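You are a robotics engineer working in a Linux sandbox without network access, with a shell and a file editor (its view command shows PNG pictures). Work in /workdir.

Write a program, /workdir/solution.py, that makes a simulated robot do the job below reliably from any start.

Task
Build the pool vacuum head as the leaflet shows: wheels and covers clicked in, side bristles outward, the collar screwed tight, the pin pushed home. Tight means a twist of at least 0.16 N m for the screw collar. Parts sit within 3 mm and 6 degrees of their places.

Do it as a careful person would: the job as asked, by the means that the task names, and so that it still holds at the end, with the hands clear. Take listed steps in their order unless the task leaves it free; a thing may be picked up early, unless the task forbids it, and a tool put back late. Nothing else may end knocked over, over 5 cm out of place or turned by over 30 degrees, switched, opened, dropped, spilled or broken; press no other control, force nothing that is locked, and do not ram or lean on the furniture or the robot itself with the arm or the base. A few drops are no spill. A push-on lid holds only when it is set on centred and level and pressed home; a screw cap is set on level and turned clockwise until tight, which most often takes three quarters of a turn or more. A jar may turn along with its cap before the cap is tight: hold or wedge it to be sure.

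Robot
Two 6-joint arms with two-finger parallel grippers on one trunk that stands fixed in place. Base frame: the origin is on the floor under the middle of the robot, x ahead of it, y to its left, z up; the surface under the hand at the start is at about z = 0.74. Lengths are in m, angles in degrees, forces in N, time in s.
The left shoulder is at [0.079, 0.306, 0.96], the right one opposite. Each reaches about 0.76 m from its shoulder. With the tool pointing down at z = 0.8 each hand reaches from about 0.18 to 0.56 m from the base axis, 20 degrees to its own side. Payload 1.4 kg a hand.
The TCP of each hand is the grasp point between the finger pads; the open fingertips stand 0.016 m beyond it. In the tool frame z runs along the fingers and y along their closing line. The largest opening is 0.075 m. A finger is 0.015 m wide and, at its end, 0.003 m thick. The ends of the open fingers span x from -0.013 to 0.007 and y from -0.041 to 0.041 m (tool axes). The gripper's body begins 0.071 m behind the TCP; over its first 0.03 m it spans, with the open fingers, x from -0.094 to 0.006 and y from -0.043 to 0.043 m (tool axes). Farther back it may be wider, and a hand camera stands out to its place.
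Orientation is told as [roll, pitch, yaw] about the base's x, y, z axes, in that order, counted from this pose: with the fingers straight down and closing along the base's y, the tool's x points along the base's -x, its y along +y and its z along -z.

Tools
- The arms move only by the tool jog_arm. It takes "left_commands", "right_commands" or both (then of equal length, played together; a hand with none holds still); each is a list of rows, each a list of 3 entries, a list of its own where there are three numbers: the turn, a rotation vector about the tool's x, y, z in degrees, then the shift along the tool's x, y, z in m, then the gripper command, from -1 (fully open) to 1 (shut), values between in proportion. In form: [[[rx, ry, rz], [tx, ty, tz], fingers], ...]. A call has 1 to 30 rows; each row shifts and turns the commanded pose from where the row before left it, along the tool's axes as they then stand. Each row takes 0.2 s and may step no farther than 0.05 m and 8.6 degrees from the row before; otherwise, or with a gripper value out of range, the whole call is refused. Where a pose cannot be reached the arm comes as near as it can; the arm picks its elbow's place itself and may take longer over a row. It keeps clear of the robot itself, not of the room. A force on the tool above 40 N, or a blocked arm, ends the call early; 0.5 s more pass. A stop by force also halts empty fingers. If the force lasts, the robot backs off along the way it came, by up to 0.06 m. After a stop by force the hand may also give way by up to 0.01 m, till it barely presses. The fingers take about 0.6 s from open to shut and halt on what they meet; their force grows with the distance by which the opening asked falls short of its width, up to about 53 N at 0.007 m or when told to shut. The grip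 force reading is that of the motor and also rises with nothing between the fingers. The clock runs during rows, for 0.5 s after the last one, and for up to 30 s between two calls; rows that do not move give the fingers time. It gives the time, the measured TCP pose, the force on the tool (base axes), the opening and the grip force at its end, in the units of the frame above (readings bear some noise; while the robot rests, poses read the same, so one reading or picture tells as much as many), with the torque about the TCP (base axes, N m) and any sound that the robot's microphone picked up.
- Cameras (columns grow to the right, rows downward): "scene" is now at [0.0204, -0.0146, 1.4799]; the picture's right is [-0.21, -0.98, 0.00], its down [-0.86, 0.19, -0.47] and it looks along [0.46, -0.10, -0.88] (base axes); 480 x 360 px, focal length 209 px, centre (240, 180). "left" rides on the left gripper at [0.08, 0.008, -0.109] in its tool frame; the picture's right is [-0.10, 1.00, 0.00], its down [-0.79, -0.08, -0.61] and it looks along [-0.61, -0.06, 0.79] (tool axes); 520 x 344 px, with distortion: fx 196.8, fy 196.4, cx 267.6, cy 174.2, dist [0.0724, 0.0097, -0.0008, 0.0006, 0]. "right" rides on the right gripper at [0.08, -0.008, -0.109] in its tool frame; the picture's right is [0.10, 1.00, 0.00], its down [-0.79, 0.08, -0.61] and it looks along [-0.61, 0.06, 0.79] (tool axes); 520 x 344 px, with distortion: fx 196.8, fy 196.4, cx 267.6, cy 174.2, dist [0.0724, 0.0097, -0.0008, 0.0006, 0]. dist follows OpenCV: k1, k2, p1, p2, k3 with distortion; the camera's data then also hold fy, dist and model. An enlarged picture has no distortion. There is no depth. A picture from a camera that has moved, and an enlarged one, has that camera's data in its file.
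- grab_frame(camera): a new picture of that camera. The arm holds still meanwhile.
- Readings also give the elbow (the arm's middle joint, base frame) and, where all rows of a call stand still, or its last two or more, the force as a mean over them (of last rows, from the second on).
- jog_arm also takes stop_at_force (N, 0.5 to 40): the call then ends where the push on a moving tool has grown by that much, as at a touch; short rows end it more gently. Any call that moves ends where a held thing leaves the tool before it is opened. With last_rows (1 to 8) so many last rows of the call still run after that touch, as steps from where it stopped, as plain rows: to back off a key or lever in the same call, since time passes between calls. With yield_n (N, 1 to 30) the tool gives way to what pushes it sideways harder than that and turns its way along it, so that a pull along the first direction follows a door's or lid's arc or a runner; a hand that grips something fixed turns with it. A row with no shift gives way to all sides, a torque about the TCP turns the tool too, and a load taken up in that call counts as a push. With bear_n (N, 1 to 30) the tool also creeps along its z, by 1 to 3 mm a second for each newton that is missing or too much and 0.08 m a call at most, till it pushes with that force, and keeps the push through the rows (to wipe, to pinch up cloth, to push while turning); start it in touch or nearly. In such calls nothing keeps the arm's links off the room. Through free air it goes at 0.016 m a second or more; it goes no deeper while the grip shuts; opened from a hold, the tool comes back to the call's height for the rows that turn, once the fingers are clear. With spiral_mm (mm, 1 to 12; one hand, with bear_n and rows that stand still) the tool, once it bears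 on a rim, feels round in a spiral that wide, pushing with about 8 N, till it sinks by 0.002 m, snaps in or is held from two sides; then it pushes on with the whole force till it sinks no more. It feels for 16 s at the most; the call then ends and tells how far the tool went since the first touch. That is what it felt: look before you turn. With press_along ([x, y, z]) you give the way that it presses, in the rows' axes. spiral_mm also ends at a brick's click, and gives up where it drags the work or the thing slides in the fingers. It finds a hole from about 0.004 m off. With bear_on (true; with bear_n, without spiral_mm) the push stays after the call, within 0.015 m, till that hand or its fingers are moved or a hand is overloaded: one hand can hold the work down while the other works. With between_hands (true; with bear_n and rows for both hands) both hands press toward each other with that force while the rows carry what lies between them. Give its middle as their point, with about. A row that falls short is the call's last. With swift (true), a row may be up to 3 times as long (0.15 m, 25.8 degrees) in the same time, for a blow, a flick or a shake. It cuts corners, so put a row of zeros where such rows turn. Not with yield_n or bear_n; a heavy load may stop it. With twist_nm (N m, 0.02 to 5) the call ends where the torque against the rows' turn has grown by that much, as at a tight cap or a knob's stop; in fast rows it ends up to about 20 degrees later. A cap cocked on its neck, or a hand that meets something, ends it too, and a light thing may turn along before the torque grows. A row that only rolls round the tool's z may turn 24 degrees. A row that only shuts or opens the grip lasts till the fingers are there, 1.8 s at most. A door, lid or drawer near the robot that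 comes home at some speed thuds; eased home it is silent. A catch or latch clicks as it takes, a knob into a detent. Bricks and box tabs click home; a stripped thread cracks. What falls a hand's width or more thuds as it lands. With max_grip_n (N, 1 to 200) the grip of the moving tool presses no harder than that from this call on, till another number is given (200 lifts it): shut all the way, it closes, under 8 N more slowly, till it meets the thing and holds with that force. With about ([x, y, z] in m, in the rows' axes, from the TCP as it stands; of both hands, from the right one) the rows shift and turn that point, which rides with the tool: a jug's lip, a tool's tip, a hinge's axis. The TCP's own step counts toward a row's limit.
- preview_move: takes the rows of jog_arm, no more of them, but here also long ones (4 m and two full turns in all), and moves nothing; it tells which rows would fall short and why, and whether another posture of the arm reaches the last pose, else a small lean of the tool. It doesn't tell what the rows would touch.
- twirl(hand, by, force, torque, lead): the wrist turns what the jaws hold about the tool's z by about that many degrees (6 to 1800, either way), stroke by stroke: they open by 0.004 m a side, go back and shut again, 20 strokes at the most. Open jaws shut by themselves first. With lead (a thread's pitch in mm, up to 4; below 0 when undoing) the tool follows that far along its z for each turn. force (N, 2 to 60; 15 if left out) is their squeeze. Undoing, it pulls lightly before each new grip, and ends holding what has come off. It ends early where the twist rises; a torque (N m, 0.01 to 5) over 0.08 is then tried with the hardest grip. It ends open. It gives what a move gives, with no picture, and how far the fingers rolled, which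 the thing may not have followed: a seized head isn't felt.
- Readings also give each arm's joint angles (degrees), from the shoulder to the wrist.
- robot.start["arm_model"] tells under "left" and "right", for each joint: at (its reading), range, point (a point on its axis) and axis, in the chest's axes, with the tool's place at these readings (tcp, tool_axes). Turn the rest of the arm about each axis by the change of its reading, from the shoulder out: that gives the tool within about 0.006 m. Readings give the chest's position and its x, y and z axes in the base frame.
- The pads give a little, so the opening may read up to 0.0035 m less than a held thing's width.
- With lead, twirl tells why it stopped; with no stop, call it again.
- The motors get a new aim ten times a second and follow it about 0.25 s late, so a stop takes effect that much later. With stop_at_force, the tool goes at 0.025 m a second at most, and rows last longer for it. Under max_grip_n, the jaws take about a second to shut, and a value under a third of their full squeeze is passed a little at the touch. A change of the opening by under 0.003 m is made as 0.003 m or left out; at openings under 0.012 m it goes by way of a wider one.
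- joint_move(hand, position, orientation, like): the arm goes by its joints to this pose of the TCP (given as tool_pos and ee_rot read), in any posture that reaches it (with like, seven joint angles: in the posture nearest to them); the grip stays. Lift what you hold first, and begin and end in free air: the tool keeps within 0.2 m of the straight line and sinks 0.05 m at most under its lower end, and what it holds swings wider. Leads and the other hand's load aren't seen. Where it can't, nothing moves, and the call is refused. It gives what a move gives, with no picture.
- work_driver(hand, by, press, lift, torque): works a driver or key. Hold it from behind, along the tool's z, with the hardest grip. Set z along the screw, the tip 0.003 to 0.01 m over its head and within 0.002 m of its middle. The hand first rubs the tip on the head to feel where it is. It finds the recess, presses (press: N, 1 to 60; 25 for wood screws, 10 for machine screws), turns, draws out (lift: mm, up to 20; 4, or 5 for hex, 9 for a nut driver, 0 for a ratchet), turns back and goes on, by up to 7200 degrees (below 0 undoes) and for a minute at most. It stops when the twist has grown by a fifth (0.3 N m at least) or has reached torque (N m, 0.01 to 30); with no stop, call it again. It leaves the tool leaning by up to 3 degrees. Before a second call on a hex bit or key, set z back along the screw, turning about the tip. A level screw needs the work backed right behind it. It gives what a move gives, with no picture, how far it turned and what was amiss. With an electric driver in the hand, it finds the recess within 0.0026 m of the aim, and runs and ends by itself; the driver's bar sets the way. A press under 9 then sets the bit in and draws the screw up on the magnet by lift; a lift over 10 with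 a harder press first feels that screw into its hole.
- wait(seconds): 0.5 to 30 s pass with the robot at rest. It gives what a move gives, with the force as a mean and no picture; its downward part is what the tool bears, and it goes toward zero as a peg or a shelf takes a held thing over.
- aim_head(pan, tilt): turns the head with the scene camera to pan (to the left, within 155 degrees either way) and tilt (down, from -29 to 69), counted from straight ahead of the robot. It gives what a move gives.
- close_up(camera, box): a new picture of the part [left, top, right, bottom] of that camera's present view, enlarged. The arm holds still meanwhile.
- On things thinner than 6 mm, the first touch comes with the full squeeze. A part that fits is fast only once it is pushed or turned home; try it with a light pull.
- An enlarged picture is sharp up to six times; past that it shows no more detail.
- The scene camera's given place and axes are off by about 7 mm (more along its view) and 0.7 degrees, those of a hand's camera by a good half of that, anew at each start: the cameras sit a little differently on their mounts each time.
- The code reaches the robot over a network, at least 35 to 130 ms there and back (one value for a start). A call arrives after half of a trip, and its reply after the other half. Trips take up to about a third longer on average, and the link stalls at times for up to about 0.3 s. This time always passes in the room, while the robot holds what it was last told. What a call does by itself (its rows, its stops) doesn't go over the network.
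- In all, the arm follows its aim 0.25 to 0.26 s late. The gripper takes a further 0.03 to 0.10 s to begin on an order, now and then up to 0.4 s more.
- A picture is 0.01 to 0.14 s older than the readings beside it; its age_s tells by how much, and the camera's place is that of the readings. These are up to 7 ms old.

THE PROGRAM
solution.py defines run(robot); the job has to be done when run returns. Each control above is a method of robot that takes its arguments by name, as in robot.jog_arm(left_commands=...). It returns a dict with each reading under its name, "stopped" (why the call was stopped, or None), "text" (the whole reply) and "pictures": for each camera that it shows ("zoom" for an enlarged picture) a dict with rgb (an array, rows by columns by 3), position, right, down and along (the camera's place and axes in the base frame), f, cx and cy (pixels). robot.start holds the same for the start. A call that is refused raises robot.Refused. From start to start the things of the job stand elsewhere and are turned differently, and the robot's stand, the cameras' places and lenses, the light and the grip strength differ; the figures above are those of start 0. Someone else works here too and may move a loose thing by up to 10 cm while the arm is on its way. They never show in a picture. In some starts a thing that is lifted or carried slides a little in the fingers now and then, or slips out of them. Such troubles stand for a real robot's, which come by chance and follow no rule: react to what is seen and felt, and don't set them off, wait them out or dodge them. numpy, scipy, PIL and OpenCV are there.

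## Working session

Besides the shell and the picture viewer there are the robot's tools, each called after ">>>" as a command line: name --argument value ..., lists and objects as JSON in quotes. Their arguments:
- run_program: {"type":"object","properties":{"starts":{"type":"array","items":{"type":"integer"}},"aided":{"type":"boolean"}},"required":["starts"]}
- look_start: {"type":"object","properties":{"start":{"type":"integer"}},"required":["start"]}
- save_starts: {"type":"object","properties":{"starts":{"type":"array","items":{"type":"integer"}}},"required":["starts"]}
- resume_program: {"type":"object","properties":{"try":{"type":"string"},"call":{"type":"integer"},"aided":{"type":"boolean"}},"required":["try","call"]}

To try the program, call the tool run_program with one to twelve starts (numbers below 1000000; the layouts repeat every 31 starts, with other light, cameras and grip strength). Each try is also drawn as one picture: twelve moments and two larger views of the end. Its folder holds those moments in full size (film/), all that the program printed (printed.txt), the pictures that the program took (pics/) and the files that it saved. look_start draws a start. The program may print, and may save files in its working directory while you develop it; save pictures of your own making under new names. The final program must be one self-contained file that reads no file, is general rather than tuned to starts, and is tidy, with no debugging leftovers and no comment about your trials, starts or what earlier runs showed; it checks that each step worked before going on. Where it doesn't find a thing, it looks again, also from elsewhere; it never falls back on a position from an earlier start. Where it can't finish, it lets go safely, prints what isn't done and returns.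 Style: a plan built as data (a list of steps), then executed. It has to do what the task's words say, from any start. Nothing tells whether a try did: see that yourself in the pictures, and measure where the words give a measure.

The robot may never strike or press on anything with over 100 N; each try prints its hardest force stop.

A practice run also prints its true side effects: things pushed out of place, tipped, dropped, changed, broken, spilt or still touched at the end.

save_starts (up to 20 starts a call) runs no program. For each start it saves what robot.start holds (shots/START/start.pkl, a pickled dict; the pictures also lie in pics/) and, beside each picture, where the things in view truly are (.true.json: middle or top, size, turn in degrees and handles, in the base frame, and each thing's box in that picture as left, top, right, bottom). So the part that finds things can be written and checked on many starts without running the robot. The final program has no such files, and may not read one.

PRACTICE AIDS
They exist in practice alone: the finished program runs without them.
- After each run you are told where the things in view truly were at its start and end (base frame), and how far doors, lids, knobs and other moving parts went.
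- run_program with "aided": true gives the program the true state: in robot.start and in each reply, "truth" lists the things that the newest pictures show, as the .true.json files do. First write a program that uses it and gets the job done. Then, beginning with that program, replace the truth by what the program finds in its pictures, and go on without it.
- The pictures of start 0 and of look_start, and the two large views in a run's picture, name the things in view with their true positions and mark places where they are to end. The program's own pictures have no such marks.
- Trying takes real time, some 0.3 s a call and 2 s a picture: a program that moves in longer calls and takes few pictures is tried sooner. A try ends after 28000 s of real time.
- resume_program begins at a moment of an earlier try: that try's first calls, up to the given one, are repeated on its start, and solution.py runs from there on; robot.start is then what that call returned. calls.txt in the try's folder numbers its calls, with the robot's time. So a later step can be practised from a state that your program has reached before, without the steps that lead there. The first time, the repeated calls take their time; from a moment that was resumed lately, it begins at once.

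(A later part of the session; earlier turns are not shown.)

```bash
cd /workdir && cat src/e_bench.py src/f_plan.py
```

```text
# ---------------------------------------------------------------- what is where

def leaflet_shape():
    """The room that the leaflet takes up behind the deck."""
    s = Shape()
    for i in range(6):
        s.box((255 + 15 * i, 420), (-225, 225), (0, 50 + 50 * i), False)
    return s


def trunk_shape():
    """The room that the robot's own stand and shoulders take up."""
    s = Shape()
    s.box((-150, 170), (-450, 450), (740, 900), False)
    for y in (-300, 0, 300):
        s.drum(70, 900, 1080, at=(60 * bool(y), y))
    return s


def berth_shape(radius, top):
    """The room that is kept clear around a tall part, which is easily knocked over."""
    s = Shape()
    s.drum(radius, 0, top)
    return s


LEAFLET = leaflet_shape()
BERTHS = {FORK: berth_shape(29, 70), SWIVEL: berth_shape(27, 33)}
UNSEEN = block_shape(300, 700, 124)                     # the room in which the tallest part may stand
TRUNK = trunk_shape(), pose()


def level(T):
    return turned(T, turn_onto(T[:3, 2], UP))


def apart(A, B):
    return norm((A - B)[:2, 3])


@dataclass(eq=False)
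class Thing:
    kind: Kind
    T: np.ndarray
    askew: bool = False                                 # it lies on something uneven


class Bench:
    """The deck, the parts fitted to it (in its frame) and the loose things on the table."""

    def __init__(self, robot):
        self.robot, self.deck, self.middle = robot, None, None
        self.fitted, self.loose, self.mistaken, self.carried = [], [], [], None

    def assembly(self, without=None):
        return [(DECK.shape, self.deck)] + [(t.kind.shape, self.deck @ t.T) for t in self.fitted if t is not without]

    def solids(self, without=None, near=None):
        things = [(t.kind.shape, t.T) for t in self.loose if t is not without]
        return [(s, T) for s, T in self.assembly(without) + things
                if near is None or apart(T, near) < (0.3 if s in (DECK.shape, TRAY.shape) else 0.15)]

    def obstacles(self, without=None):
        berths = [(BERTHS[t.kind], level(t.T)) for t in self.loose
                  if t is not without and t.kind in BERTHS and t.T[2, 2] > 0.9]
        return self.solids(without) + berths + [(LEAFLET, pose(self.middle)), TRUNK]

    def airspace(self):
        """The obstacles, and all the room that the fork may take up if it has not been found."""
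        return self.obstacles() + [(UNSEEN, pose(self.middle + [0.1, 0, 0]))] * self.missing(FORK)

    def top(self):
        return max(apply(T, np.vstack(shape.corners))[:, 2].max() for shape, T in self.assembly())

    def on_table(self, P, inset=0.0):
        x, y = np.moveaxis(P[..., :2] - self.middle[:2], -1, 0)
        return ((x > inset - 0.195) & (x < 0.42 - inset) & (abs(y) < 0.645 - inset)
                & ((x < 0.265 - inset) | (abs(y) > 0.235 + inset)))

    def missing(self, kind):
        return max(1, len(kind.seats)) - sum(t.kind is kind for t in self.loose + self.fitted) - (self.carried is kind)

    def overview(self):
        """Finds the deck and the loose things with the scene camera."""
        pic = mosaic(self.robot)
        P = pic.ground(TABLE + PLATE)
        ahead = ((abs(P[..., 0] - 0.42) < 0.32) & (abs(P[..., 1]) < 0.5)).astype(np.float32)
        guesses = [DECK.lying(rz(a * DEG), *pic.on_plane(u, UP * (TABLE + PLATE))[:2])
                   for u in blobs(pic, DECK, ahead, 1) for a in range(-40, 41, 2)]
        if not guesses:
            raise Trouble('the deck is not in sight')
        others = []
        T = search(DECK_PLATE, 'blue', guesses, pic, others, 0.14)[0][1]
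        T = fit(DECK_PLATE, T, [pic], belief((10, 10, 8), (0.2, 0.2, 5)), others, (10, 6, 3), tone='blue')[0]
        T, quality = fit(DECK.shape, T, [pic], belief((10, 10, 8), (0.2, 0.2, 5)), others, (3, 2))
        if quality < 0.2:
            raise Trouble('the deck is not in sight')
        flat = shifted(level(T), UP * (TABLE + PLATE - T[2, 3]))
        pic.T = flat @ inv(T) @ pic.T
        if self.deck is None or apart(flat, self.deck) > 0.02 or angle(flat[:3, :3].T @ self.deck[:3, :3]) > 3 * DEG:
            self.deck = flat
        if self.middle is None:
            self.middle = np.array([*flat[:2, 3], TABLE])
        self.survey(pic, [], 2.0, self.mistaken)

    def survey(self, pic, hand, radius, mistaken=(), around=None):
        """Finds anew all the loose things that the picture shows within that radius."""
        P = pic.ground(TABLE + 0.015)
        around = pose(self.middle) if around is None else around
        free = self.on_table(P) & (np.linalg.norm(P[..., :2] - around[:2, 3], axis=2) < radius)
        self.loose = [t for t in self.loose if apart(t.T, around) > radius - 0.02 or t.kind in (TRAY, STAND) and hand
                      or share_seen(t.kind.shape, t.T, pic, hand + self.solids(t, t.T)) < 0.7]
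        for shape, T in hand + self.assembly():
            free &= cv2.dilate(pic.cover(shape, T), np.ones((5, 5))) == 0
        for kinds in ([FORK], [SWIVEL], [COLLAR], [TRAY], [RING, COVER, PIN], [STAND], [BRUSH, WEIGHT, WHEEL]):
            kinds = [kind for kind in kinds if self.missing(kind) > 0]
            unclaimed = free.copy()
            for thing in self.loose:
                if thing.kind not in (TRAY, STAND) or STAND in kinds:
                    unclaimed &= cv2.dilate(pic.cover(thing.kind.shape, thing.T), np.ones((5, 5))) == 0
            found = [f for kind in kinds for f in self.candidates(kind, pic, hand, unclaimed.astype(np.float32))]
            for score, kind, T in sorted(found, key=lambda f: f[1].plain - f[0]):
                if (self.missing(kind) > 0 and score > kind.plain and not self.taken(kind, T, pic)
                        and not any(k is kind and apart(T, M) < 0.025 for k, M in mistaken)):
                    self.loose.append(Thing(kind, kind.like(T, self.deck)))
                    dev_fit('survey', kind.name, score, T)  # DEV

    def candidates(self, kind, pic, hand, free):
        heights = {FORK: (0.02, 0.06, 0.11), SWIVEL: (0.01, 0.055)}.get(kind, [kind.lying(np.eye(3), 0, 0)[2, 3] - TABLE])
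        for u in blobs(pic, kind, free, 14 if kind.tone in ('white', 'grey', 'dark') else 3 + self.missing(kind)):
            places = [pic.on_plane(u, UP * (TABLE + h)) for h in heights]
            guesses = [T for p in places for T in kind.guesses(*p[:2], {TRAY: 5, FORK: 30}.get(kind, 15))]
            others = hand + [(t.kind.shape, t.T) for t in self.loose
                             if t.kind in (FORK, SWIVEL) and apart(t.T, guesses[0]) < 0.2]
            score, T = match(kind, guesses, pic, others, {TRAY: 0.13, FORK: 0.04}.get(kind, 0.025))[0]
            if share_seen(kind.shape, T, pic, others) > 0.35:
                yield score, kind, T

    def taken(self, kind, T, pic):
        """Whether another thing already accounts for that place or for that part of the picture."""
        mask = pic.cover(kind.shape, T)
        return any(apart(T, t.T) < 0.024 or (mask & pic.cover(t.kind.shape, t.T)).sum() > 0.6 * mask.sum()
                   for t in self.loose if (t.kind.tone == 'card') == (kind.tone == 'card'))

    def inspect(self, arm, thing, rough):
        """Measures a loose thing with the hand's camera; False if it is not there."""
        kind, hand = thing.kind, [(hand_shape(arm.opening), arm.T)]
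        others, poses = hand + self.solids(thing, thing.T), [thing.T]
        if rough:
            wide = arm.picture()
            guesses = poses if thing.askew else kind.guesses(*thing.T[:2, 3], 12)
            poses = [T for _, T in match(kind, guesses, wide, hand, 0.03, 5)]
        close = arm.picture(poses[0][:3, 3], 1.7 if kind is FORK else 2.5)
        info, found = belief((5, 5, 3), (4, 4, 8) if kind is WHEEL or thing.askew else (1, 1, 8)), []
        expected = (lambda T: T) if thing.askew else kind.settled
        for T in poses:
            T, quality = fit(kind.shape, T, [close], info, others, (4, 2, 1, 0.6), expected(T))
            found.append((rating(kind, T, quality, close, others), T))
        T = max(found, key=lambda f: f[0])[1]
        T, quality = measure(kind.shape, T, [close], info, others, expected(T))
        score = rating(kind, T, quality, close, others)
        dev_fit('inspect', kind.name, (score, quality), T, close, kind.shape, others)  # DEV
        if quality < 0.22 or score < 0.7 * kind.plain:
            return False
        thing.T = kind.like(T, thing.T)
        if rough:
            self.check_neighbours(wide, hand, thing)
        return True

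    def check_neighbours(self, pic, hand, thing):
        for other in self.loose:
            if other is not thing and apart(other.T, thing.T) < 0.16:
                others = hand + self.solids(other, other.T)
                if share_seen(other.kind.shape, other.T, pic, others) > 0.7:
                    score, T = match(other.kind, [other.T], pic, hand, 0.025)[0]
                    if score > other.kind.plain:
                        other.T = T

    def sight_deck(self, pics, hand, reach):
        """The deck's pose, within reach of where it was, in a whole and an enlarged picture; and how well it fits."""
        dev_deck(self, pics, hand, reach)  # DEV
        others, T = hand + self.assembly()[1:], self.deck
        for reaches in [(30, 20), (12, 8), (5, 3)][reach <= 20 * MM:]:
            info = belief(reach / MM / 2, reach / MM / 8)
            T = Outline(DECK.shape, T, pics[:1], others, 'blue').fit(T, info, reaches, self.deck)[0]
        T = Outline(DECK.shape, T, pics, others, gap=8).best([self.deck, T], belief(6, 2), 4, 0.005)[0]
        T, quality = fit(DECK.shape, T, pics, belief(5, 2), others, (1.2, 0.7))
        dev_fit('deck', 'deck', quality, T, pics[-1], DECK.shape, others)  # DEV
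        return T, quality

    def glimpse_deck(self, pic, hand):
        """The same from an enlarged picture alone, for when the hand has hardly moved."""
        others, info = hand + self.assembly()[1:], belief((3, 3, 0.5), (0.15, 0.15, 1))
        T = Outline(DECK.shape, self.deck, [pic], others, gap=7).best([self.deck], info, 3, 0.005, self.deck)[0]
        T, quality = fit(DECK.shape, T, [pic], info, others, (1.2, 0.6), self.deck)
        dev_fit('deck', 'glimpse', quality, T, pic, DECK.shape, others)  # DEV
        return T, quality


# ---------------------------------------------------------------- room to move

def cloud(shape, gap):
    """Points, about gap apart, along the edges and across the faces of the shape's solids."""
    points = []
    for corners in shape.corners:
        for a, b, c in corners[ConvexHull(corners).simplices]:
            n = int(max(norm(a - b), norm(b - c), norm(c - a)) / gap) + 1
            w = grid(np.arange(n + 1), np.arange(n + 1)) / n
            w = w[w.sum(1) <= 1.001]
            points.append(a + w @ [b - a, c - a])
    points = np.vstack(points)
    points = points[np.argsort(-np.linalg.norm(points - points.mean(0), axis=1))]
    return points[np.unique(np.round(points / gap), axis=0, return_index=True)[1]].astype(np.float32)


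@lru_cache(maxsize=64)
def finger_cloud(width):
    """The fingers, shut on a thing of that width and let go of it."""
    shut, loose = (cloud(finger_shape(w), 4 * MM) for w in (width + 3 * MM, min(WIDEST, width + 14 * MM)))
    keep = np.arange(len(shut)) % 4 == 0
    return np.r_[shut[(shut[:, 2] > 0) | keep], loose[loose[:, 2] > 0], loose[loose[:, 2] <= 0][::3]]


def body_cloud():
    s = Shape()
    s.box((-94, 8), (-47, 47), (-105, -68), False)
    s.drum(38, -200, -105, at=(-44, 0))
    s.box((66, 97), (-23, 23), (-128, -95), False)
    s.box((0, 66), (-15, 15), (-135, -112), False)
    return cloud(s, 15 * MM)


BODY = body_cloud()
GUARDS = np.array([(x, y * c, z, r) for c in SIGNS for x, y, z, r in (      # balls that the robot keeps off its stand
    (-3, 35, -5, 36), (-3, 50, -49, 35), (77, 5, -128, 41), (-82, 46, -60, 40))]) * MM
STAND_EDGE = np.array([0.143, 0.85])
EYE, SIGHT = np.array([80, 0, -109]) * MM, unit([-0.42, 0, 0.9])


def placed(poses, points):
    poses = poses.astype(np.float32)
    return points @ poses[..., :3, :3].swapaxes(-1, -2) + poses[..., None, :3, 3]


class Relief:
    """The height of whatever stands on the table, with a narrow, a middling and a wide margin around it."""
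    CELL, CORNER = 2 * MM, np.float32([-0.4, -1.0])

    def __init__(self, solids):
        top = np.full((1000, 700), TABLE, np.float32)
        for P in sorted((apply(T, c) for shape, T in solids for c in shape.corners), key=lambda P: P[:, 2].max()):
            hull = cv2.convexHull(np.round((P[:, :2] - self.CORNER) / self.CELL).astype(np.int32))
            cv2.fillConvexPoly(top, hull, float(max(TABLE, P[:, 2].max())))
        self.maps = [cv2.dilate(top, cv2.getStructuringElement(cv2.MORPH_ELLIPSE, (n, n))) for n in (3, 9, 19)]

    def gap(self, P, margin):
        """How high the lowest of the points P is over what is under it."""
        cell = np.clip((P[..., :2] - self.CORNER) / self.CELL + 0.5, 0, [699, 999]).astype(int)
        return (P[..., 2] - self.maps[margin][cell[..., 1], cell[..., 0]]).min(-1)


def reach_cost(arm, tools, shifts):
    """How awkward the tool poses are for the arm, also when so shifted; infinite where it can't take them."""
    leeway = np.min([arm.chain.leeway(arm.calibration.rough_joints(pose(d) @ tools)) for d in shifts], 0)
    lean = np.arccos(np.clip(-tools[..., 2, 2], -1, 1))
    x, z = np.moveaxis(np.maximum(placed(tools, GUARDS[:, :3])[..., ::2] - STAND_EDGE, 0), -1, 0)
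    room = (np.hypot(x, z) - GUARDS[:, 3]).min(-1)
    cost = ((lean / (30 * DEG)) ** 2 + (np.maximum(0, 22 * DEG - leeway) / (14 * DEG)) ** 2
            + (np.maximum(0, 50 * MM - room) / (20 * MM)) ** 2)
    return np.where((leeway > 2 * DEG) & (lean < 58 * DEG) & (room > 12 * MM), cost, np.inf)


def crowding_cost(tools, width, relief):
    """How near the hand comes to things, and whether they block its camera; infinite where it would touch."""
    fingers, body = placed(tools, finger_cloud(width)), placed(tools, BODY)
    sight = placed(tools, np.float32(np.linspace(EYE, FINGERTIPS, 14)[:-2]))
    cost = 0.8 * (relief.gap(fingers, 1) < 0) + 1.0 * (relief.gap(body, 2) < 15 * MM) + 1.5 * (relief.gap(sight, 0) < 0)
    return np.where((relief.gap(fingers, 0) > 0.5 * MM) & (relief.gap(body, 1) > 5 * MM), cost, np.inf)


def hold_costs(arm, poses, turns, holds, relief, shifts):
    """For each pose of a part and each hold: the cost with the best of the turns, and the tool's pose."""
    turns = np.array([pose(R=R) for R in turns])
    tools = np.array(poses)[:, None, None] @ turns @ np.array([hold.tool for hold in holds])[:, None]
    cost = reach_cost(arm, tools, shifts)
    rank = np.argsort(np.argsort(cost, -1), -1)
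    cost[rank >= max(3, 200 // len(poses))] = np.inf
    for i, hold in enumerate(holds):
        open_ = np.isfinite(cost[:, i])
        if open_.any():
            cost[:, i][open_] += hold.cost + crowding_cost(tools[:, i][open_], hold.width, relief)
    best = cost.argmin(-1)[..., None]
    return np.take_along_axis(cost, best, -1)[..., 0], np.take_along_axis(tools, best[..., None, None], 2)[:, :, 0]


class Route:
    """The cheapest ways to bring a part of some kind to a seat, if need be by setting it down on the way.
    With `clear_of` it has to be set down, and well away from that pose."""
    RELAY = 4.0
    LIFTS = (UP * 0, UP * 0.045)

    def __init__(self, bench, arms, kind, seat, clear_of=None):
        self.bench, self.arms, self.kind, self.seat, self.clear_of = bench, arms, kind, seat, clear_of
        self.spots, self.relays = None, 0

    def to_seat(self, arm, holds, relief, hover=True):
        kind, inward = self.kind, self.bench.deck[:3, :3] @ self.kind.inward
        before = -inward * (kind.gates[0][0] + 12) * MM
        T = shifted(self.bench.deck @ self.seat, -inward * kind.short * MM)
        shifts = (0 * UP, before, before + UP * 0.02) if hover else [0 * UP]
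        cost, tools = hold_costs(arm, [T], kind.either or kind.same, holds, relief, shifts)
        return np.where([hold.fits for hold in holds], cost[0], np.inf), tools[0]

    def places(self, relief):
        """Free places on the table; for a part that is put aside, also far from the deck."""
        places = grid(np.arange(0.24, 0.62, 0.012), np.arange(-0.6, 0.6, 0.012), [TABLE + MM])
        radius = np.linalg.norm(np.vstack(self.kind.shape.corners)[:, :2], axis=1).max()
        ring = np.c_[np.r_[circle(12), circle(6) / 2] * radius, np.zeros(18)]
        free = self.bench.on_table(places, radius + 0.015) & (relief.gap(places[:, None] + ring, 2) > 0)
        if self.clear_of is None:
            free &= abs(places[:, 1]) < 0.42
        else:
            free &= np.linalg.norm(places - self.clear_of[:3, 3], axis=1) > 0.24
        places = places[free]
        return places[spread(places[:, :2], 28, np.linalg.norm(places[:, :2] - [0.3, 0], axis=1).argmin(), 0.04)]

    def find_spots(self, thing):
        """Poses in which to set the part down, and what it costs to go on from each."""
        kind, relief = self.kind, Relief(self.bench.obstacles(thing))
        lies = [(kind.lying(rz(a * DEG) @ R, x, y, 0), self.RELAY + 4 * i) for x, y, _ in self.places(relief)
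                for i, R in enumerate(kind.rests) for a in range(0, max(1, 360 if i else kind.period), 30)]
        poses, tolls = (np.array(x) for x in zip(*lies))
        there = np.array([hold_costs(arm, poses, kind.same, kind.pinches, relief, self.LIFTS)[0] for arm in self.arms])
        onward = direct = np.array([self.to_seat(arm, kind.pinches, relief)[0] for arm in self.arms])
        for _ in range(3):
            rest = tolls + (there + onward[:, None]).min((0, 2))
            onward = np.minimum(direct, (there + rest[:, None]).min(1))
        if self.clear_of is not None:
            others = [t.T for t in self.bench.loose if t is not thing] + [self.bench.deck @ S for S in BRUSH.seats]
            rest = np.minimum(rest, 20) / 4 + [(0.25 / min(apart(T, other) for other in others)) ** 2 for T in poses]
            onward = (there + rest[:, None]).min(1)
        self.spots = poses, rest, onward

    def options(self, thing):
        """Every way to take the thing: its cost, the arm, the hold and the tool's pose."""
        kind, relief = self.kind, Relief(self.bench.obstacles(thing))
        sunk = UP * max(0, TABLE - kind.bottom(thing.T))
        for i, arm in enumerate(self.arms):
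            cost, tools = hold_costs(arm, [shifted(thing.T, sunk)], kind.same, kind.pinches, relief, self.LIFTS)
            onward = self.spots[2][i] if self.spots else self.to_seat(arm, kind.pinches, relief)[0]
            for c, hold, tool in zip(cost[0] + onward, kind.pinches, tools[0]):
                yield c, arm, hold, shifted(tool, -sunk)

    def pick(self, thing, near=None):
        """The best way to take the thing; one near a given arm and pose is preferred."""
        def rank(option):
            cost, arm, _, tool = option
            return cost + 0.7 * (near is not None and (near[0] is not arm or angle((inv(tool) @ near[1])[:3, :3]) > 0.26))
        best = min(self.options(thing), key=rank)
        if not self.spots and (best[0] > self.RELAY + 1 or self.clear_of is not None):
            self.find_spots(thing)
            best = min(self.options(thing), key=rank)
        return best

    def choose(self, things):
        """The thing that is best taken next."""
        things = sorted(things, key=lambda thing: min(option[0] for option in self.options(thing)))
        if self.pick(things[0])[0] > self.RELAY + 1:
            things.sort(key=lambda thing: self.pick(thing)[0])
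        return things[0]

    def place(self, arm, hold, afresh=False):
        """Where to take a part that is so held: the tool's pose there, and whether that is at the seat."""
        relief = Relief(self.bench.obstacles())
        (cost,), (tool,) = self.to_seat(arm, [hold], relief)
        if not np.isfinite(cost):
            (cost,), (tool,) = self.to_seat(arm, [hold], relief, hover=False)
            cost += 3
        cost += 100 * afresh
        if cost > self.RELAY + 2 + 2 * self.relays:
            if not self.spots:
                self.find_spots(None)
            poses, rest, _ = self.spots
            costs, tools = hold_costs(arm, poses, self.kind.same, [hold], relief, self.LIFTS)
            costs = costs[:, 0] + np.minimum(rest, 50) + 2 * np.linalg.norm(poses[:, :2, 3] - arm.T[:2, 3], axis=1)
            if costs.min() < cost:
                self.relays += 1
                return tools[costs.argmin(), 0], False
        if not np.isfinite(cost):
            raise Trouble('there is no place within reach for it')
        return tool, True


def best_hold(arms, busy, poses, holds, relief, spans=(1,)):
    """The arm, and its tool's poses, with which to hold a part through a span of successive ones of these poses."""
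    options = []
    for arm in arms:
        cost, tools = hold_costs(arm, poses, [np.eye(3)], holds, relief, (0 * UP, 0.025 * UP))
        options += [(cost[i:i + span, j].max() + 0.7 * (arm is not busy) - span / 2, arm, tools[i:i + span, j])
                    for span in spans for i, j in np.ndindex(len(poses) - span + 1, len(holds))]
    cost, arm, tools = min(options, key=lambda o: o[0])
    note('best hold', '%.1f' % cost, len(tools), arm.side, arm.calibration.joints(tools[0]) / DEG, arm.calibration.joints(tools[-1]) / DEG)  # DEV
    if not np.isfinite(cost):
        raise Trouble('neither hand gets at it')
    return arm, tools


def best_pull(arms, thing, relief):
    """The arm, the tool's pose with the fingertips on or just behind a part, and the way to draw it from there."""
    kind, options = thing.kind, []
    top, half = np.r_[thing.T[:2, 3], kind.top(thing.T) - MM], abs(kind.shape.corners[0]).max(0)
    for arm in arms:
        x, y, _ = top - arm.chain.root
        heading = rz(np.arctan2(y, x))
        turns = [heading @ ry(-a) @ rz(h) @ DOWN for a, h in grid(np.arange(20, 58, 6), [-90, -45, 0, 45, 90]) * DEG]
        for aside in (0, -25, 25, -45, 45):
            out = heading @ rz(aside * DEG)[:, 0]
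            track = top - np.outer(np.linspace(0, 0.08, 9), out)
            if relief.gap(track * [1, 1, 0] + UP * (TABLE + MM), 2) < 0:
                continue
            for beyond in np.linspace(0, (half / np.maximum(abs(out @ thing.T[:3, :3]), 1e-6)).min() + 8 * MM, 6):
                tools = np.array([pose(top + out * beyond, R) @ pose([0, 0, -16 * MM]) for R in turns])
                cost = reach_cost(arm, tools, (0 * UP, 0.025 * UP, -0.07 * out)) / 4 + abs(aside) / 45 - beyond / 0.01
                cost += sum(crowding_cost(pose(UP * 5 * MM - out * d) @ tools, 0, relief) for d in (0, 0.035, 0.07)) / 3
                options.append((cost.min(), arm, tools[cost.argmin()], -0.07 * out))
    cost, *best = min(options, key=lambda o: o[0], default=[np.inf])
    if not np.isfinite(cost):
        raise Trouble(f'the {kind.name} is out of reach')
    return best


def spread(points, count, first, least=0.0):
    """Indices of up to so many points that lie far from each other."""
    chosen, distance = [first], np.linalg.norm(points - points[first], axis=1)
    while len(chosen) < count and distance.max() > least:
        chosen.append(distance.argmax())
        distance = np.minimum(distance, np.linalg.norm(points - points[chosen[-1]], axis=1))
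    return chosen


def viewpoints(arm, point, distances, relief, clear=0.03):
    """Tool poses from which the hand's camera looks down at the point past the fingertips, and their joints."""
    tools = np.array([pose(point, rz(h) @ ry(-a) @ rx(b) @ DOWN) @ pose(-EYE - SIGHT * d) for h, a, b, d in
                      grid(np.arange(0, 360, 15) * DEG, np.array([-30, -15, 0, 12, 25]) * DEG,
                           np.array([-15, 0, 15]) * DEG, distances)])
    q = arm.calibration.rough_joints(tools)
    good = arm.chain.leeway(q) > 12 * DEG
    good[good] = relief.gap(placed(tools[good], np.r_[BODY, finger_cloud(WIDEST)]), 2) > clear
    return tools[good], q[good]


def way_over(arm, goal, relief, load):
    """The lowest path by which the tool, with a load's points, passes from over its place to over the goal."""
    width = max(arm.opening, (1 - arm.fingers) * WIDEST / 2)
    points = np.r_[BODY, finger_cloud(round(width, 3))[::3], load].astype(np.float32)
    ends, best = (arm.T, goal), (np.inf, None)
    for height in np.arange(min(T[2, 3] for T in ends), 1.1, 0.012):
        a, b = (arm.calibration.joints(shifted(T, UP * max(0, height - T[2, 3]))) for T in ends)
        middle = arm.calibration.pose((a + b) / 2)
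        outward = unit((middle[:3, 3] - arm.chain.root) * [1, 1, 0])
        for detour in (0, -0.06, 0.06, -0.12, -0.18) if apart(*ends) > 0.12 else (0,):
            via = arm.calibration.joints(shifted(middle, outward * detour + UP * max(0, height - middle[2, 3])))
            path = np.r_[np.linspace(a, via, 16), np.linspace(via, b, 16)[1:]]
            cost = height + 0.15 * abs(detour)
            if cost < best[0] and relief.gap(placed(np.array([arm.calibration.pose(q) for q in path]), points),
                                             2).min() > 12 * MM:
                best = cost, (a, via, b)
        if height > best[0]:
            break
    if best[1] is None:
        raise Trouble('there is no free way')
    return best[1]
```

```bash
cd /workdir && sed -n 1,300p src/g_job.py
```

```text
# ---------------------------------------------------------------- the work

class Worker:
    """Moves one arm at a time, and knows what it holds."""

    def __init__(self, robot):
        self.robot, self.bench = robot, Bench(robot)
        self.arms = [Arm(robot, 'left'), Arm(robot, 'right')]
        self.arm, self.kind, self.hold, self.clarity = None, None, None, 0.0

    # -- getting about

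    def hand(self):
        """The hand and what it holds, as they hide things from its camera."""
        return [(hand_shape(self.arm.opening), self.arm.T)] + ([(self.kind.shape, self.held())] if self.hold else [])

    def held(self):
        return self.arm.T @ inv(self.hold.tool)

    def carry(self, kind, hold=None):
        self.kind, self.hold, self.clarity = kind, hold, 0.0
        self.bench.carried, self.arm.load = kind, kind.weight if kind else 0.0

    def travel(self, goal):
        """Goes up, over all that is in the way, and down to the goal."""
        arm = self.arm
        load = apply(inv(self.hold.tool), cloud(self.kind.shape, 12 * MM)) if self.hold else np.zeros((0, 3))
        start, via, end = way_over(arm, goal, Relief(self.bench.airspace()), load)
        if norm(offset(arm.T, arm.calibration.pose(start))[:3]) > 5 * MM:
            arm.line(arm.calibration.pose(start))
        arm.follow([via, end], 5 * DEG)
        if norm(offset(arm.calibration.pose(end), goal)[:3]) > 5 * MM:
            arm.line(goal)

    def park(self):
        if self.arm:
            self.travel(self.arm.calibration.pose(PARKED))

    def use(self, arm):
        if arm is not self.arm:
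            self.park()
            self.arm = arm
        arm.resume()

    # -- getting ready

    def clear_view(self):
        for arm in self.arms:
            arm.resume()
            raised = arm.calibration.joints(shifted(arm.T, UP * max(0, 1.0 - arm.T[2, 3])))
            arm.follow([raised, np.r_[-60 * DEG, PARKED[1:]], PARKED], 6 * DEG)

    def survey(self):
        self.park()
        self.bench.overview()

    def find_fingers(self):
        """Corrects the camera's place on the hand by the outline of the fingers."""
        arm, fits = self.arm, []
        for width in (0.025, 0.055):
            arm.open(width)
            pic, fingers = arm.picture(apply(arm.T, np.array([0, 0, -5 * MM])), 2.7), finger_shape(arm.opening)
            pic.T, along = arm.mount, arm.mount[:3, 2]
            pic.maps['dark'] = ramp(pic.image.max(2), 84, 43)
            starts = search(fingers, 'dark', [pose(along * d * MM) for d in (-5, 0, 5)], pic, (), 0.012, along)
            T, quality = max((fit(fingers, T, [pic], belief(4, 0.4), (), (3, 2, 1, 0.5), pose()) for _, T in starts),
                             key=lambda f: f[1])
            dev_fit('fingers', arm.side, quality, T, pic, fingers, ())  # DEV
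            if quality > 0.5:
                fits.append(offset(pose(), T))
        arm.open(WIDEST)
        if fits:
            arm.mount = inv(moved(pose(), np.mean(fits, 0))) @ arm.mount
        return bool(fits)

    def calibrate(self, arm):
        """Learns where the tool truly is from views of the deck in many postures."""
        self.use(arm)
        relief, deck = Relief(self.bench.airspace()), self.bench.deck
        side = np.sign(arm.chain.root[1])
        points = [apply(deck, np.array([0, y * side, 0])) for y in (0.11, 0.02, -0.06)]
        fingers_found, tried = False, []
        for _ in range(16):
            close = len(arm.calibration.views) >= 3
            distances = np.array((0.22, 0.27) if close else (0.27, 0.33)) + 0.08 * self.bench.missing(FORK)
            found = [viewpoints(arm, p, distances, relief, 0.03 if close else 0.06) for p in points]
            tools, q = (np.concatenate(x) for x in zip(*found))
            gaps = [np.linalg.norm((q - other) * [1.5, 1.5, 1, 1, 1.5, 0.5], axis=1) for other in tried]
            best = np.min(gaps, 0).argmax() if tried else reach_cost(arm, tools, [0 * UP]).argmin()
            tried.append(q[best])
            self.travel(tools[best])
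            fingers_found = fingers_found or self.find_fingers()
            pics = [arm.picture(), arm.picture(apply(arm.T, np.array([0.01, 0, 0.09])), 1.8)]
            T, quality = self.bench.sight_deck(pics, self.hand(), 0.025 if close else 0.055)
            note('calib', '%.2f' % quality, offset(arm.T, deck @ inv(T) @ arm.T) / np.repeat([MM, DEG], 3))  # DEV
            if fingers_found and quality > 0.38:
                arm.calibration.learn(arm.q, arm.strain, deck @ inv(T) @ arm.T)
            if len(arm.calibration.views) >= 10:
                return
        if len(arm.calibration.views) < 5:
            raise Trouble('the hand camera does not make out the deck')

    # -- looking for parts

    def unseen(self):
        return [kind for kind in PARTS if self.bench.missing(kind) > 0]

    def go_to_view(self, point, distances=(0.28, 0.34)):
        """Brings a hand's camera to where it looks down at that point of the table; False if neither gets there."""
        point, relief, options = np.r_[point[:2], TABLE], Relief(self.bench.airspace()), []
        for arm in [self.arm] if self.hold else self.arms:
            tools = viewpoints(arm, point, distances, relief)[0]
            costs = 8 * (1 + tools[:, 2, :3] @ SIGHT) + reach_cost(arm, tools, [0 * UP]) / 2 + (arm is not self.arm)
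            options += [(cost, arm, tool) for cost, tool in zip(costs, tools) if np.isfinite(cost)]
        if options:
            _, arm, tool = min(options, key=lambda o: o[0])
            self.use(arm)
            self.travel(tool)
        return bool(options)

    def sweep(self):
        """Looks over the table with the hands' cameras till all parts are found, first behind the tall things."""
        bench = self.bench
        eye = np.array(self.robot.start['pictures']['scene']['position'])
        shadows = [t.T[:3, 3] + 0.07 * unit((t.T[:3, 3] - eye) * [1, 1, 0]) for t in bench.loose if t.kind is FORK]
        places = [bench.middle + [x, y, 0] for x, y in (
            (0.17, -0.2), (0.17, -0.42), (-0.08, -0.48), (-0.08, -0.26), (0.17, 0.0),
            (0.17, 0.2), (0.17, 0.42), (-0.08, 0.48), (-0.08, 0.26), (-0.12, 0.0))]
        for point in shadows + places:
            if self.unseen() and self.go_to_view(point):
                bench.survey(self.arm.picture(), self.hand(), 0.17, around=pose(point))
                note('sweep', point, [k.name for k in self.unseen()])  # DEV

    # -- taking a part

    def take(self, route, thing):
        kind, bench, near = route.kind, self.bench, None
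        for _ in range(4):
            cost, arm, hold, tool = route.pick(thing, near)
            if not np.isfinite(cost):
                raise Trouble(f'the {kind.name} is out of reach')
            above = shifted(tool, UP * max(0.04, kind.top(thing.T) + 0.045 - tool[2, 3]))
            if near and arm is near[0] and apart(tool, near[1]) < 0.03 and angle(tool[:3, :3].T @ near[1][:3, :3]) < 0.35:
                break
            self.use(arm)
            roomy = Relief(bench.obstacles(thing)).gap(placed(above, finger_cloud(WIDEST)), 2) > 5 * MM
            arm.prepare(WIDEST if roomy else hold.width + 18 * MM)
            self.travel(above)
            self.inspect(thing, True)
            near = arm, tool
        note('take', kind.name, arm.side, '%.1f' % cost, 'at', thing.T[:3, 3] * 1e3, 'w', hold.width, 'q', arm.calibration.joints(tool) / DEG)  # DEV
        grasp = inv(thing.T) @ tool
        arm.prepare(hold.width + 18 * MM)
        arm.line(shifted(tool, UP * (above[2, 3] - tool[2, 3] - 0.02)))
        self.inspect(thing)
        arm.line(thing.T @ grasp)
        self.inspect(thing)
        arm.trim(thing.T @ grasp, FINGERTIPS, kind.aim * MM)
        arm.shut(kind.squeeze)
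        note('grip', arm.opening * 1e3, hold.width * 1e3, arm.reply[arm.side + '_grasp_force'])  # DEV
        if not -4.5 * MM < arm.opening - hold.width < 2.5 * MM:
            arm.open(hold.width + 18 * MM)
            raise Trouble(f'the fingers did not shut on the {kind.name} as they should')
        bench.loose.remove(thing)
        twin = min((thing.T @ pose(R=S) for S in kind.same), key=lambda T: angle((inv(T @ hold.tool) @ tool)[:3, :3]))
        grasp = inv(twin) @ arm.T
        self.carry(kind, replace(hold, tool=grasp @ pose([0, apply(inv(grasp) @ hold.tool, FINGERTIPS)[1], 0])))
        arm.line(shifted(arm.T, UP * 0.025))
        self.sight_held()

    def inspect(self, thing, rough=False):
        if not self.bench.inspect(self.arm, thing, rough):
            self.bench.loose.remove(thing)
            self.bench.mistaken.append((thing.kind, thing.T))
            raise Lost(f'the {thing.kind.name} is not where it was')

    def check_grip(self):
        if self.hold and self.arm.opening < self.hold.width - 6 * MM:
            name = self.kind.name
            self.carry(None)
            raise Lost(f'the {name} has slipped out of the fingers')

    def sight_held(self, pic=None, others=()):
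        """Measures how the part sits in the fingers, and looks farther if it seems to have slid."""
        self.check_grip()
        kind, arm, T = self.kind, self.arm, self.held()
        pic = pic or arm.picture(T[:3, 3], kind.zoom)
        others, info = self.hand()[:1] + list(others), belief((2, 1, 2), (1.5, 4, 1.5), arm.T[:3, :3])
        best = measure(kind.shape, T, [pic], info, others)
        if best[1] < max(0.3, 0.8 * self.clarity):
            tips = arm.T @ pose(FINGERTIPS)
            for turn in (0, -7, 7, -15, 15, -25, 25)[:1 if kind is WHEEL else 7]:
                starts = [tips @ pose([x, 0, z], ry(turn * DEG)) @ inv(tips) @ T
                          for x, z in grid([0, -5, 5], [0, -5, 5, 10]) * MM]
                start = Outline(kind.shape, starts[0], [pic], others).best(starts, info, 2.5, 1)[0]
                found = fit(kind.shape, start, [pic], info, others, (1.5, 0.6))
                best = found if found[1] > best[1] + 0.06 else best
        dev_fit('held', kind.name, best[1], best[0], pic, kind.shape, others)  # DEV
        d = offset(inv(arm.T) @ T, inv(arm.T) @ best[0]) / np.repeat([MM, DEG], 3)  # DEV
        if abs(d).max() > 1 or not self.clarity or best[1] < 0.8 * self.clarity: note('held', '%.2f' % best[1], d, 'w %.1f' % (arm.opening * 1e3))  # DEV
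        self.hold, self.clarity = replace(self.hold, tool=inv(best[0]) @ arm.T), best[1]

    def let_go(self):
        arm, width = self.arm, self.hold.width
        self.carry(None)
        arm.relax()
        arm.open(width + 14 * MM)
        arm.rise(0.04)

    def set_down(self, tool):
        arm, kind = self.arm, self.kind
        part = tool @ inv(self.hold.tool)
        self.travel(shifted(tool, UP * 0.018))
        self.sight_held()
        arm.line(shifted(part @ self.hold.tool, -UP * 2 * MM), learn=False)
        self.bench.loose.append(Thing(kind, kind.settled(self.held())))
        self.let_go()

    def put_down(self):
        route = Route(self.bench, self.arms, self.kind, self.kind.seats[0])
        self.set_down(route.place(self.arm, self.hold, afresh=True)[0])

    def put_aside(self, thing, clear_of):
        route = Route(self.bench, self.arms, thing.kind, thing.kind.seats[0], clear_of)
        self.take(route, thing)
        self.set_down(route.place(self.arm, self.hold, afresh=True)[0])

    def draw_nearer(self, thing):
        """Draws a part that lies far out over the table with the tips of the shut fingers."""
        arm, tool, pull = best_pull(self.arms, thing, Relief(self.bench.obstacles(thing)))
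        note('pull', arm.side, thing.T[:3, 3] * 1e3, tool[:3, 3] * 1e3, pull * 1e3, arm.calibration.joints(tool) / DEG)  # DEV
        self.use(arm)
        arm.prepare(0)
        self.travel(shifted(tool, UP * 0.025))
        arm.line(tool, learn=False)
        try:
            arm.load = -3.0
            arm.line(shifted(tool, pull), 2 * DEG, learn=False)
        finally:
            arm.load = 0.0
        arm.relax()
        arm.rise(0.04)
        self.bench.loose.remove(thing)
        self.survey()
        self.sweep()

    def make_room(self, route, thing):
        """For a part that neither hand gets at: puts aside what is in the way, or else draws the part nearer."""
        bench = self.bench
        if self.go_to_view(thing.T[:3, 3], (0.2, 0.26, 0.32)):
            self.inspect(thing, True)
        if np.isfinite(route.pick(thing)[0]):
            return
        for other in sorted(bench.loose, key=lambda t: apart(t.T, thing.T)):
            if other is not thing and other.kind in PARTS and (other.kind is FORK or apart(other.T, thing.T) < 0.17):
                bench.loose.remove(other)
                cost = Route(bench, self.arms, route.kind, route.seat).pick(thing)[0]
                bench.loose.append(other)
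                if np.isfinite(cost):
                    return self.put_aside(other, thing.T)
        self.draw_nearer(thing)

    # -- at the deck

    def sight_seat(self, reach=0.0):
        """Measures the deck, which may be off by `reach`, and the held part together; gives the enlarged picture."""
        self.check_grip()
        arm, bench = self.arm, self.bench
        close = (self.held()[:3, 3], self.kind.zoom) if self.hold else (apply(arm.T, np.array([0, 0, 0.03])), 1.9)
        pics = [arm.picture(*close)]
        T, quality = (bench.deck, 0) if reach else bench.glimpse_deck(pics[0], self.hand())
        for reach in (max(reach, 6 * MM), 55 * MM):
            if quality < 0.37:
                pics = pics if len(pics) > 1 else [arm.picture(), *pics]
                T, quality = max((T, quality), bench.sight_deck(pics, self.hand(), reach), key=lambda f: f[1])
        d = offset(bench.deck, T) / np.repeat([MM, DEG], 3)  # DEV
        if abs(d).max() > 2.5 or quality < 0.4: note('deck', '%.2f' % quality, d)  # DEV
        if quality < 0.28:
            raise Lost('the deck is not where it was')
        bench.deck = T
        if self.hold:
            self.sight_held(pics[-1], bench.assembly())
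        return pics[-1]

    def reach_on_deck(self, arm, tool, width, above=0.03):
        """Takes the empty hand down to a pose in the deck's frame."""
        self.use(arm)
        arm.prepare(width)
        self.travel(shifted(self.bench.deck @ tool, UP * above))
        self.sight_seat(12 * MM)
        arm.line(shifted(self.bench.deck @ tool, UP * 0.012))
        self.sight_seat()
        arm.trim(shifted(self.bench.deck @ tool, UP * 0.012), FINGERTIPS, 1.5 * MM)
        arm.line(self.bench.deck @ tool)
        self.sight_seat()

    def sight_fitted(self, part):
        """Where a fitted part is in the deck's frame."""
```

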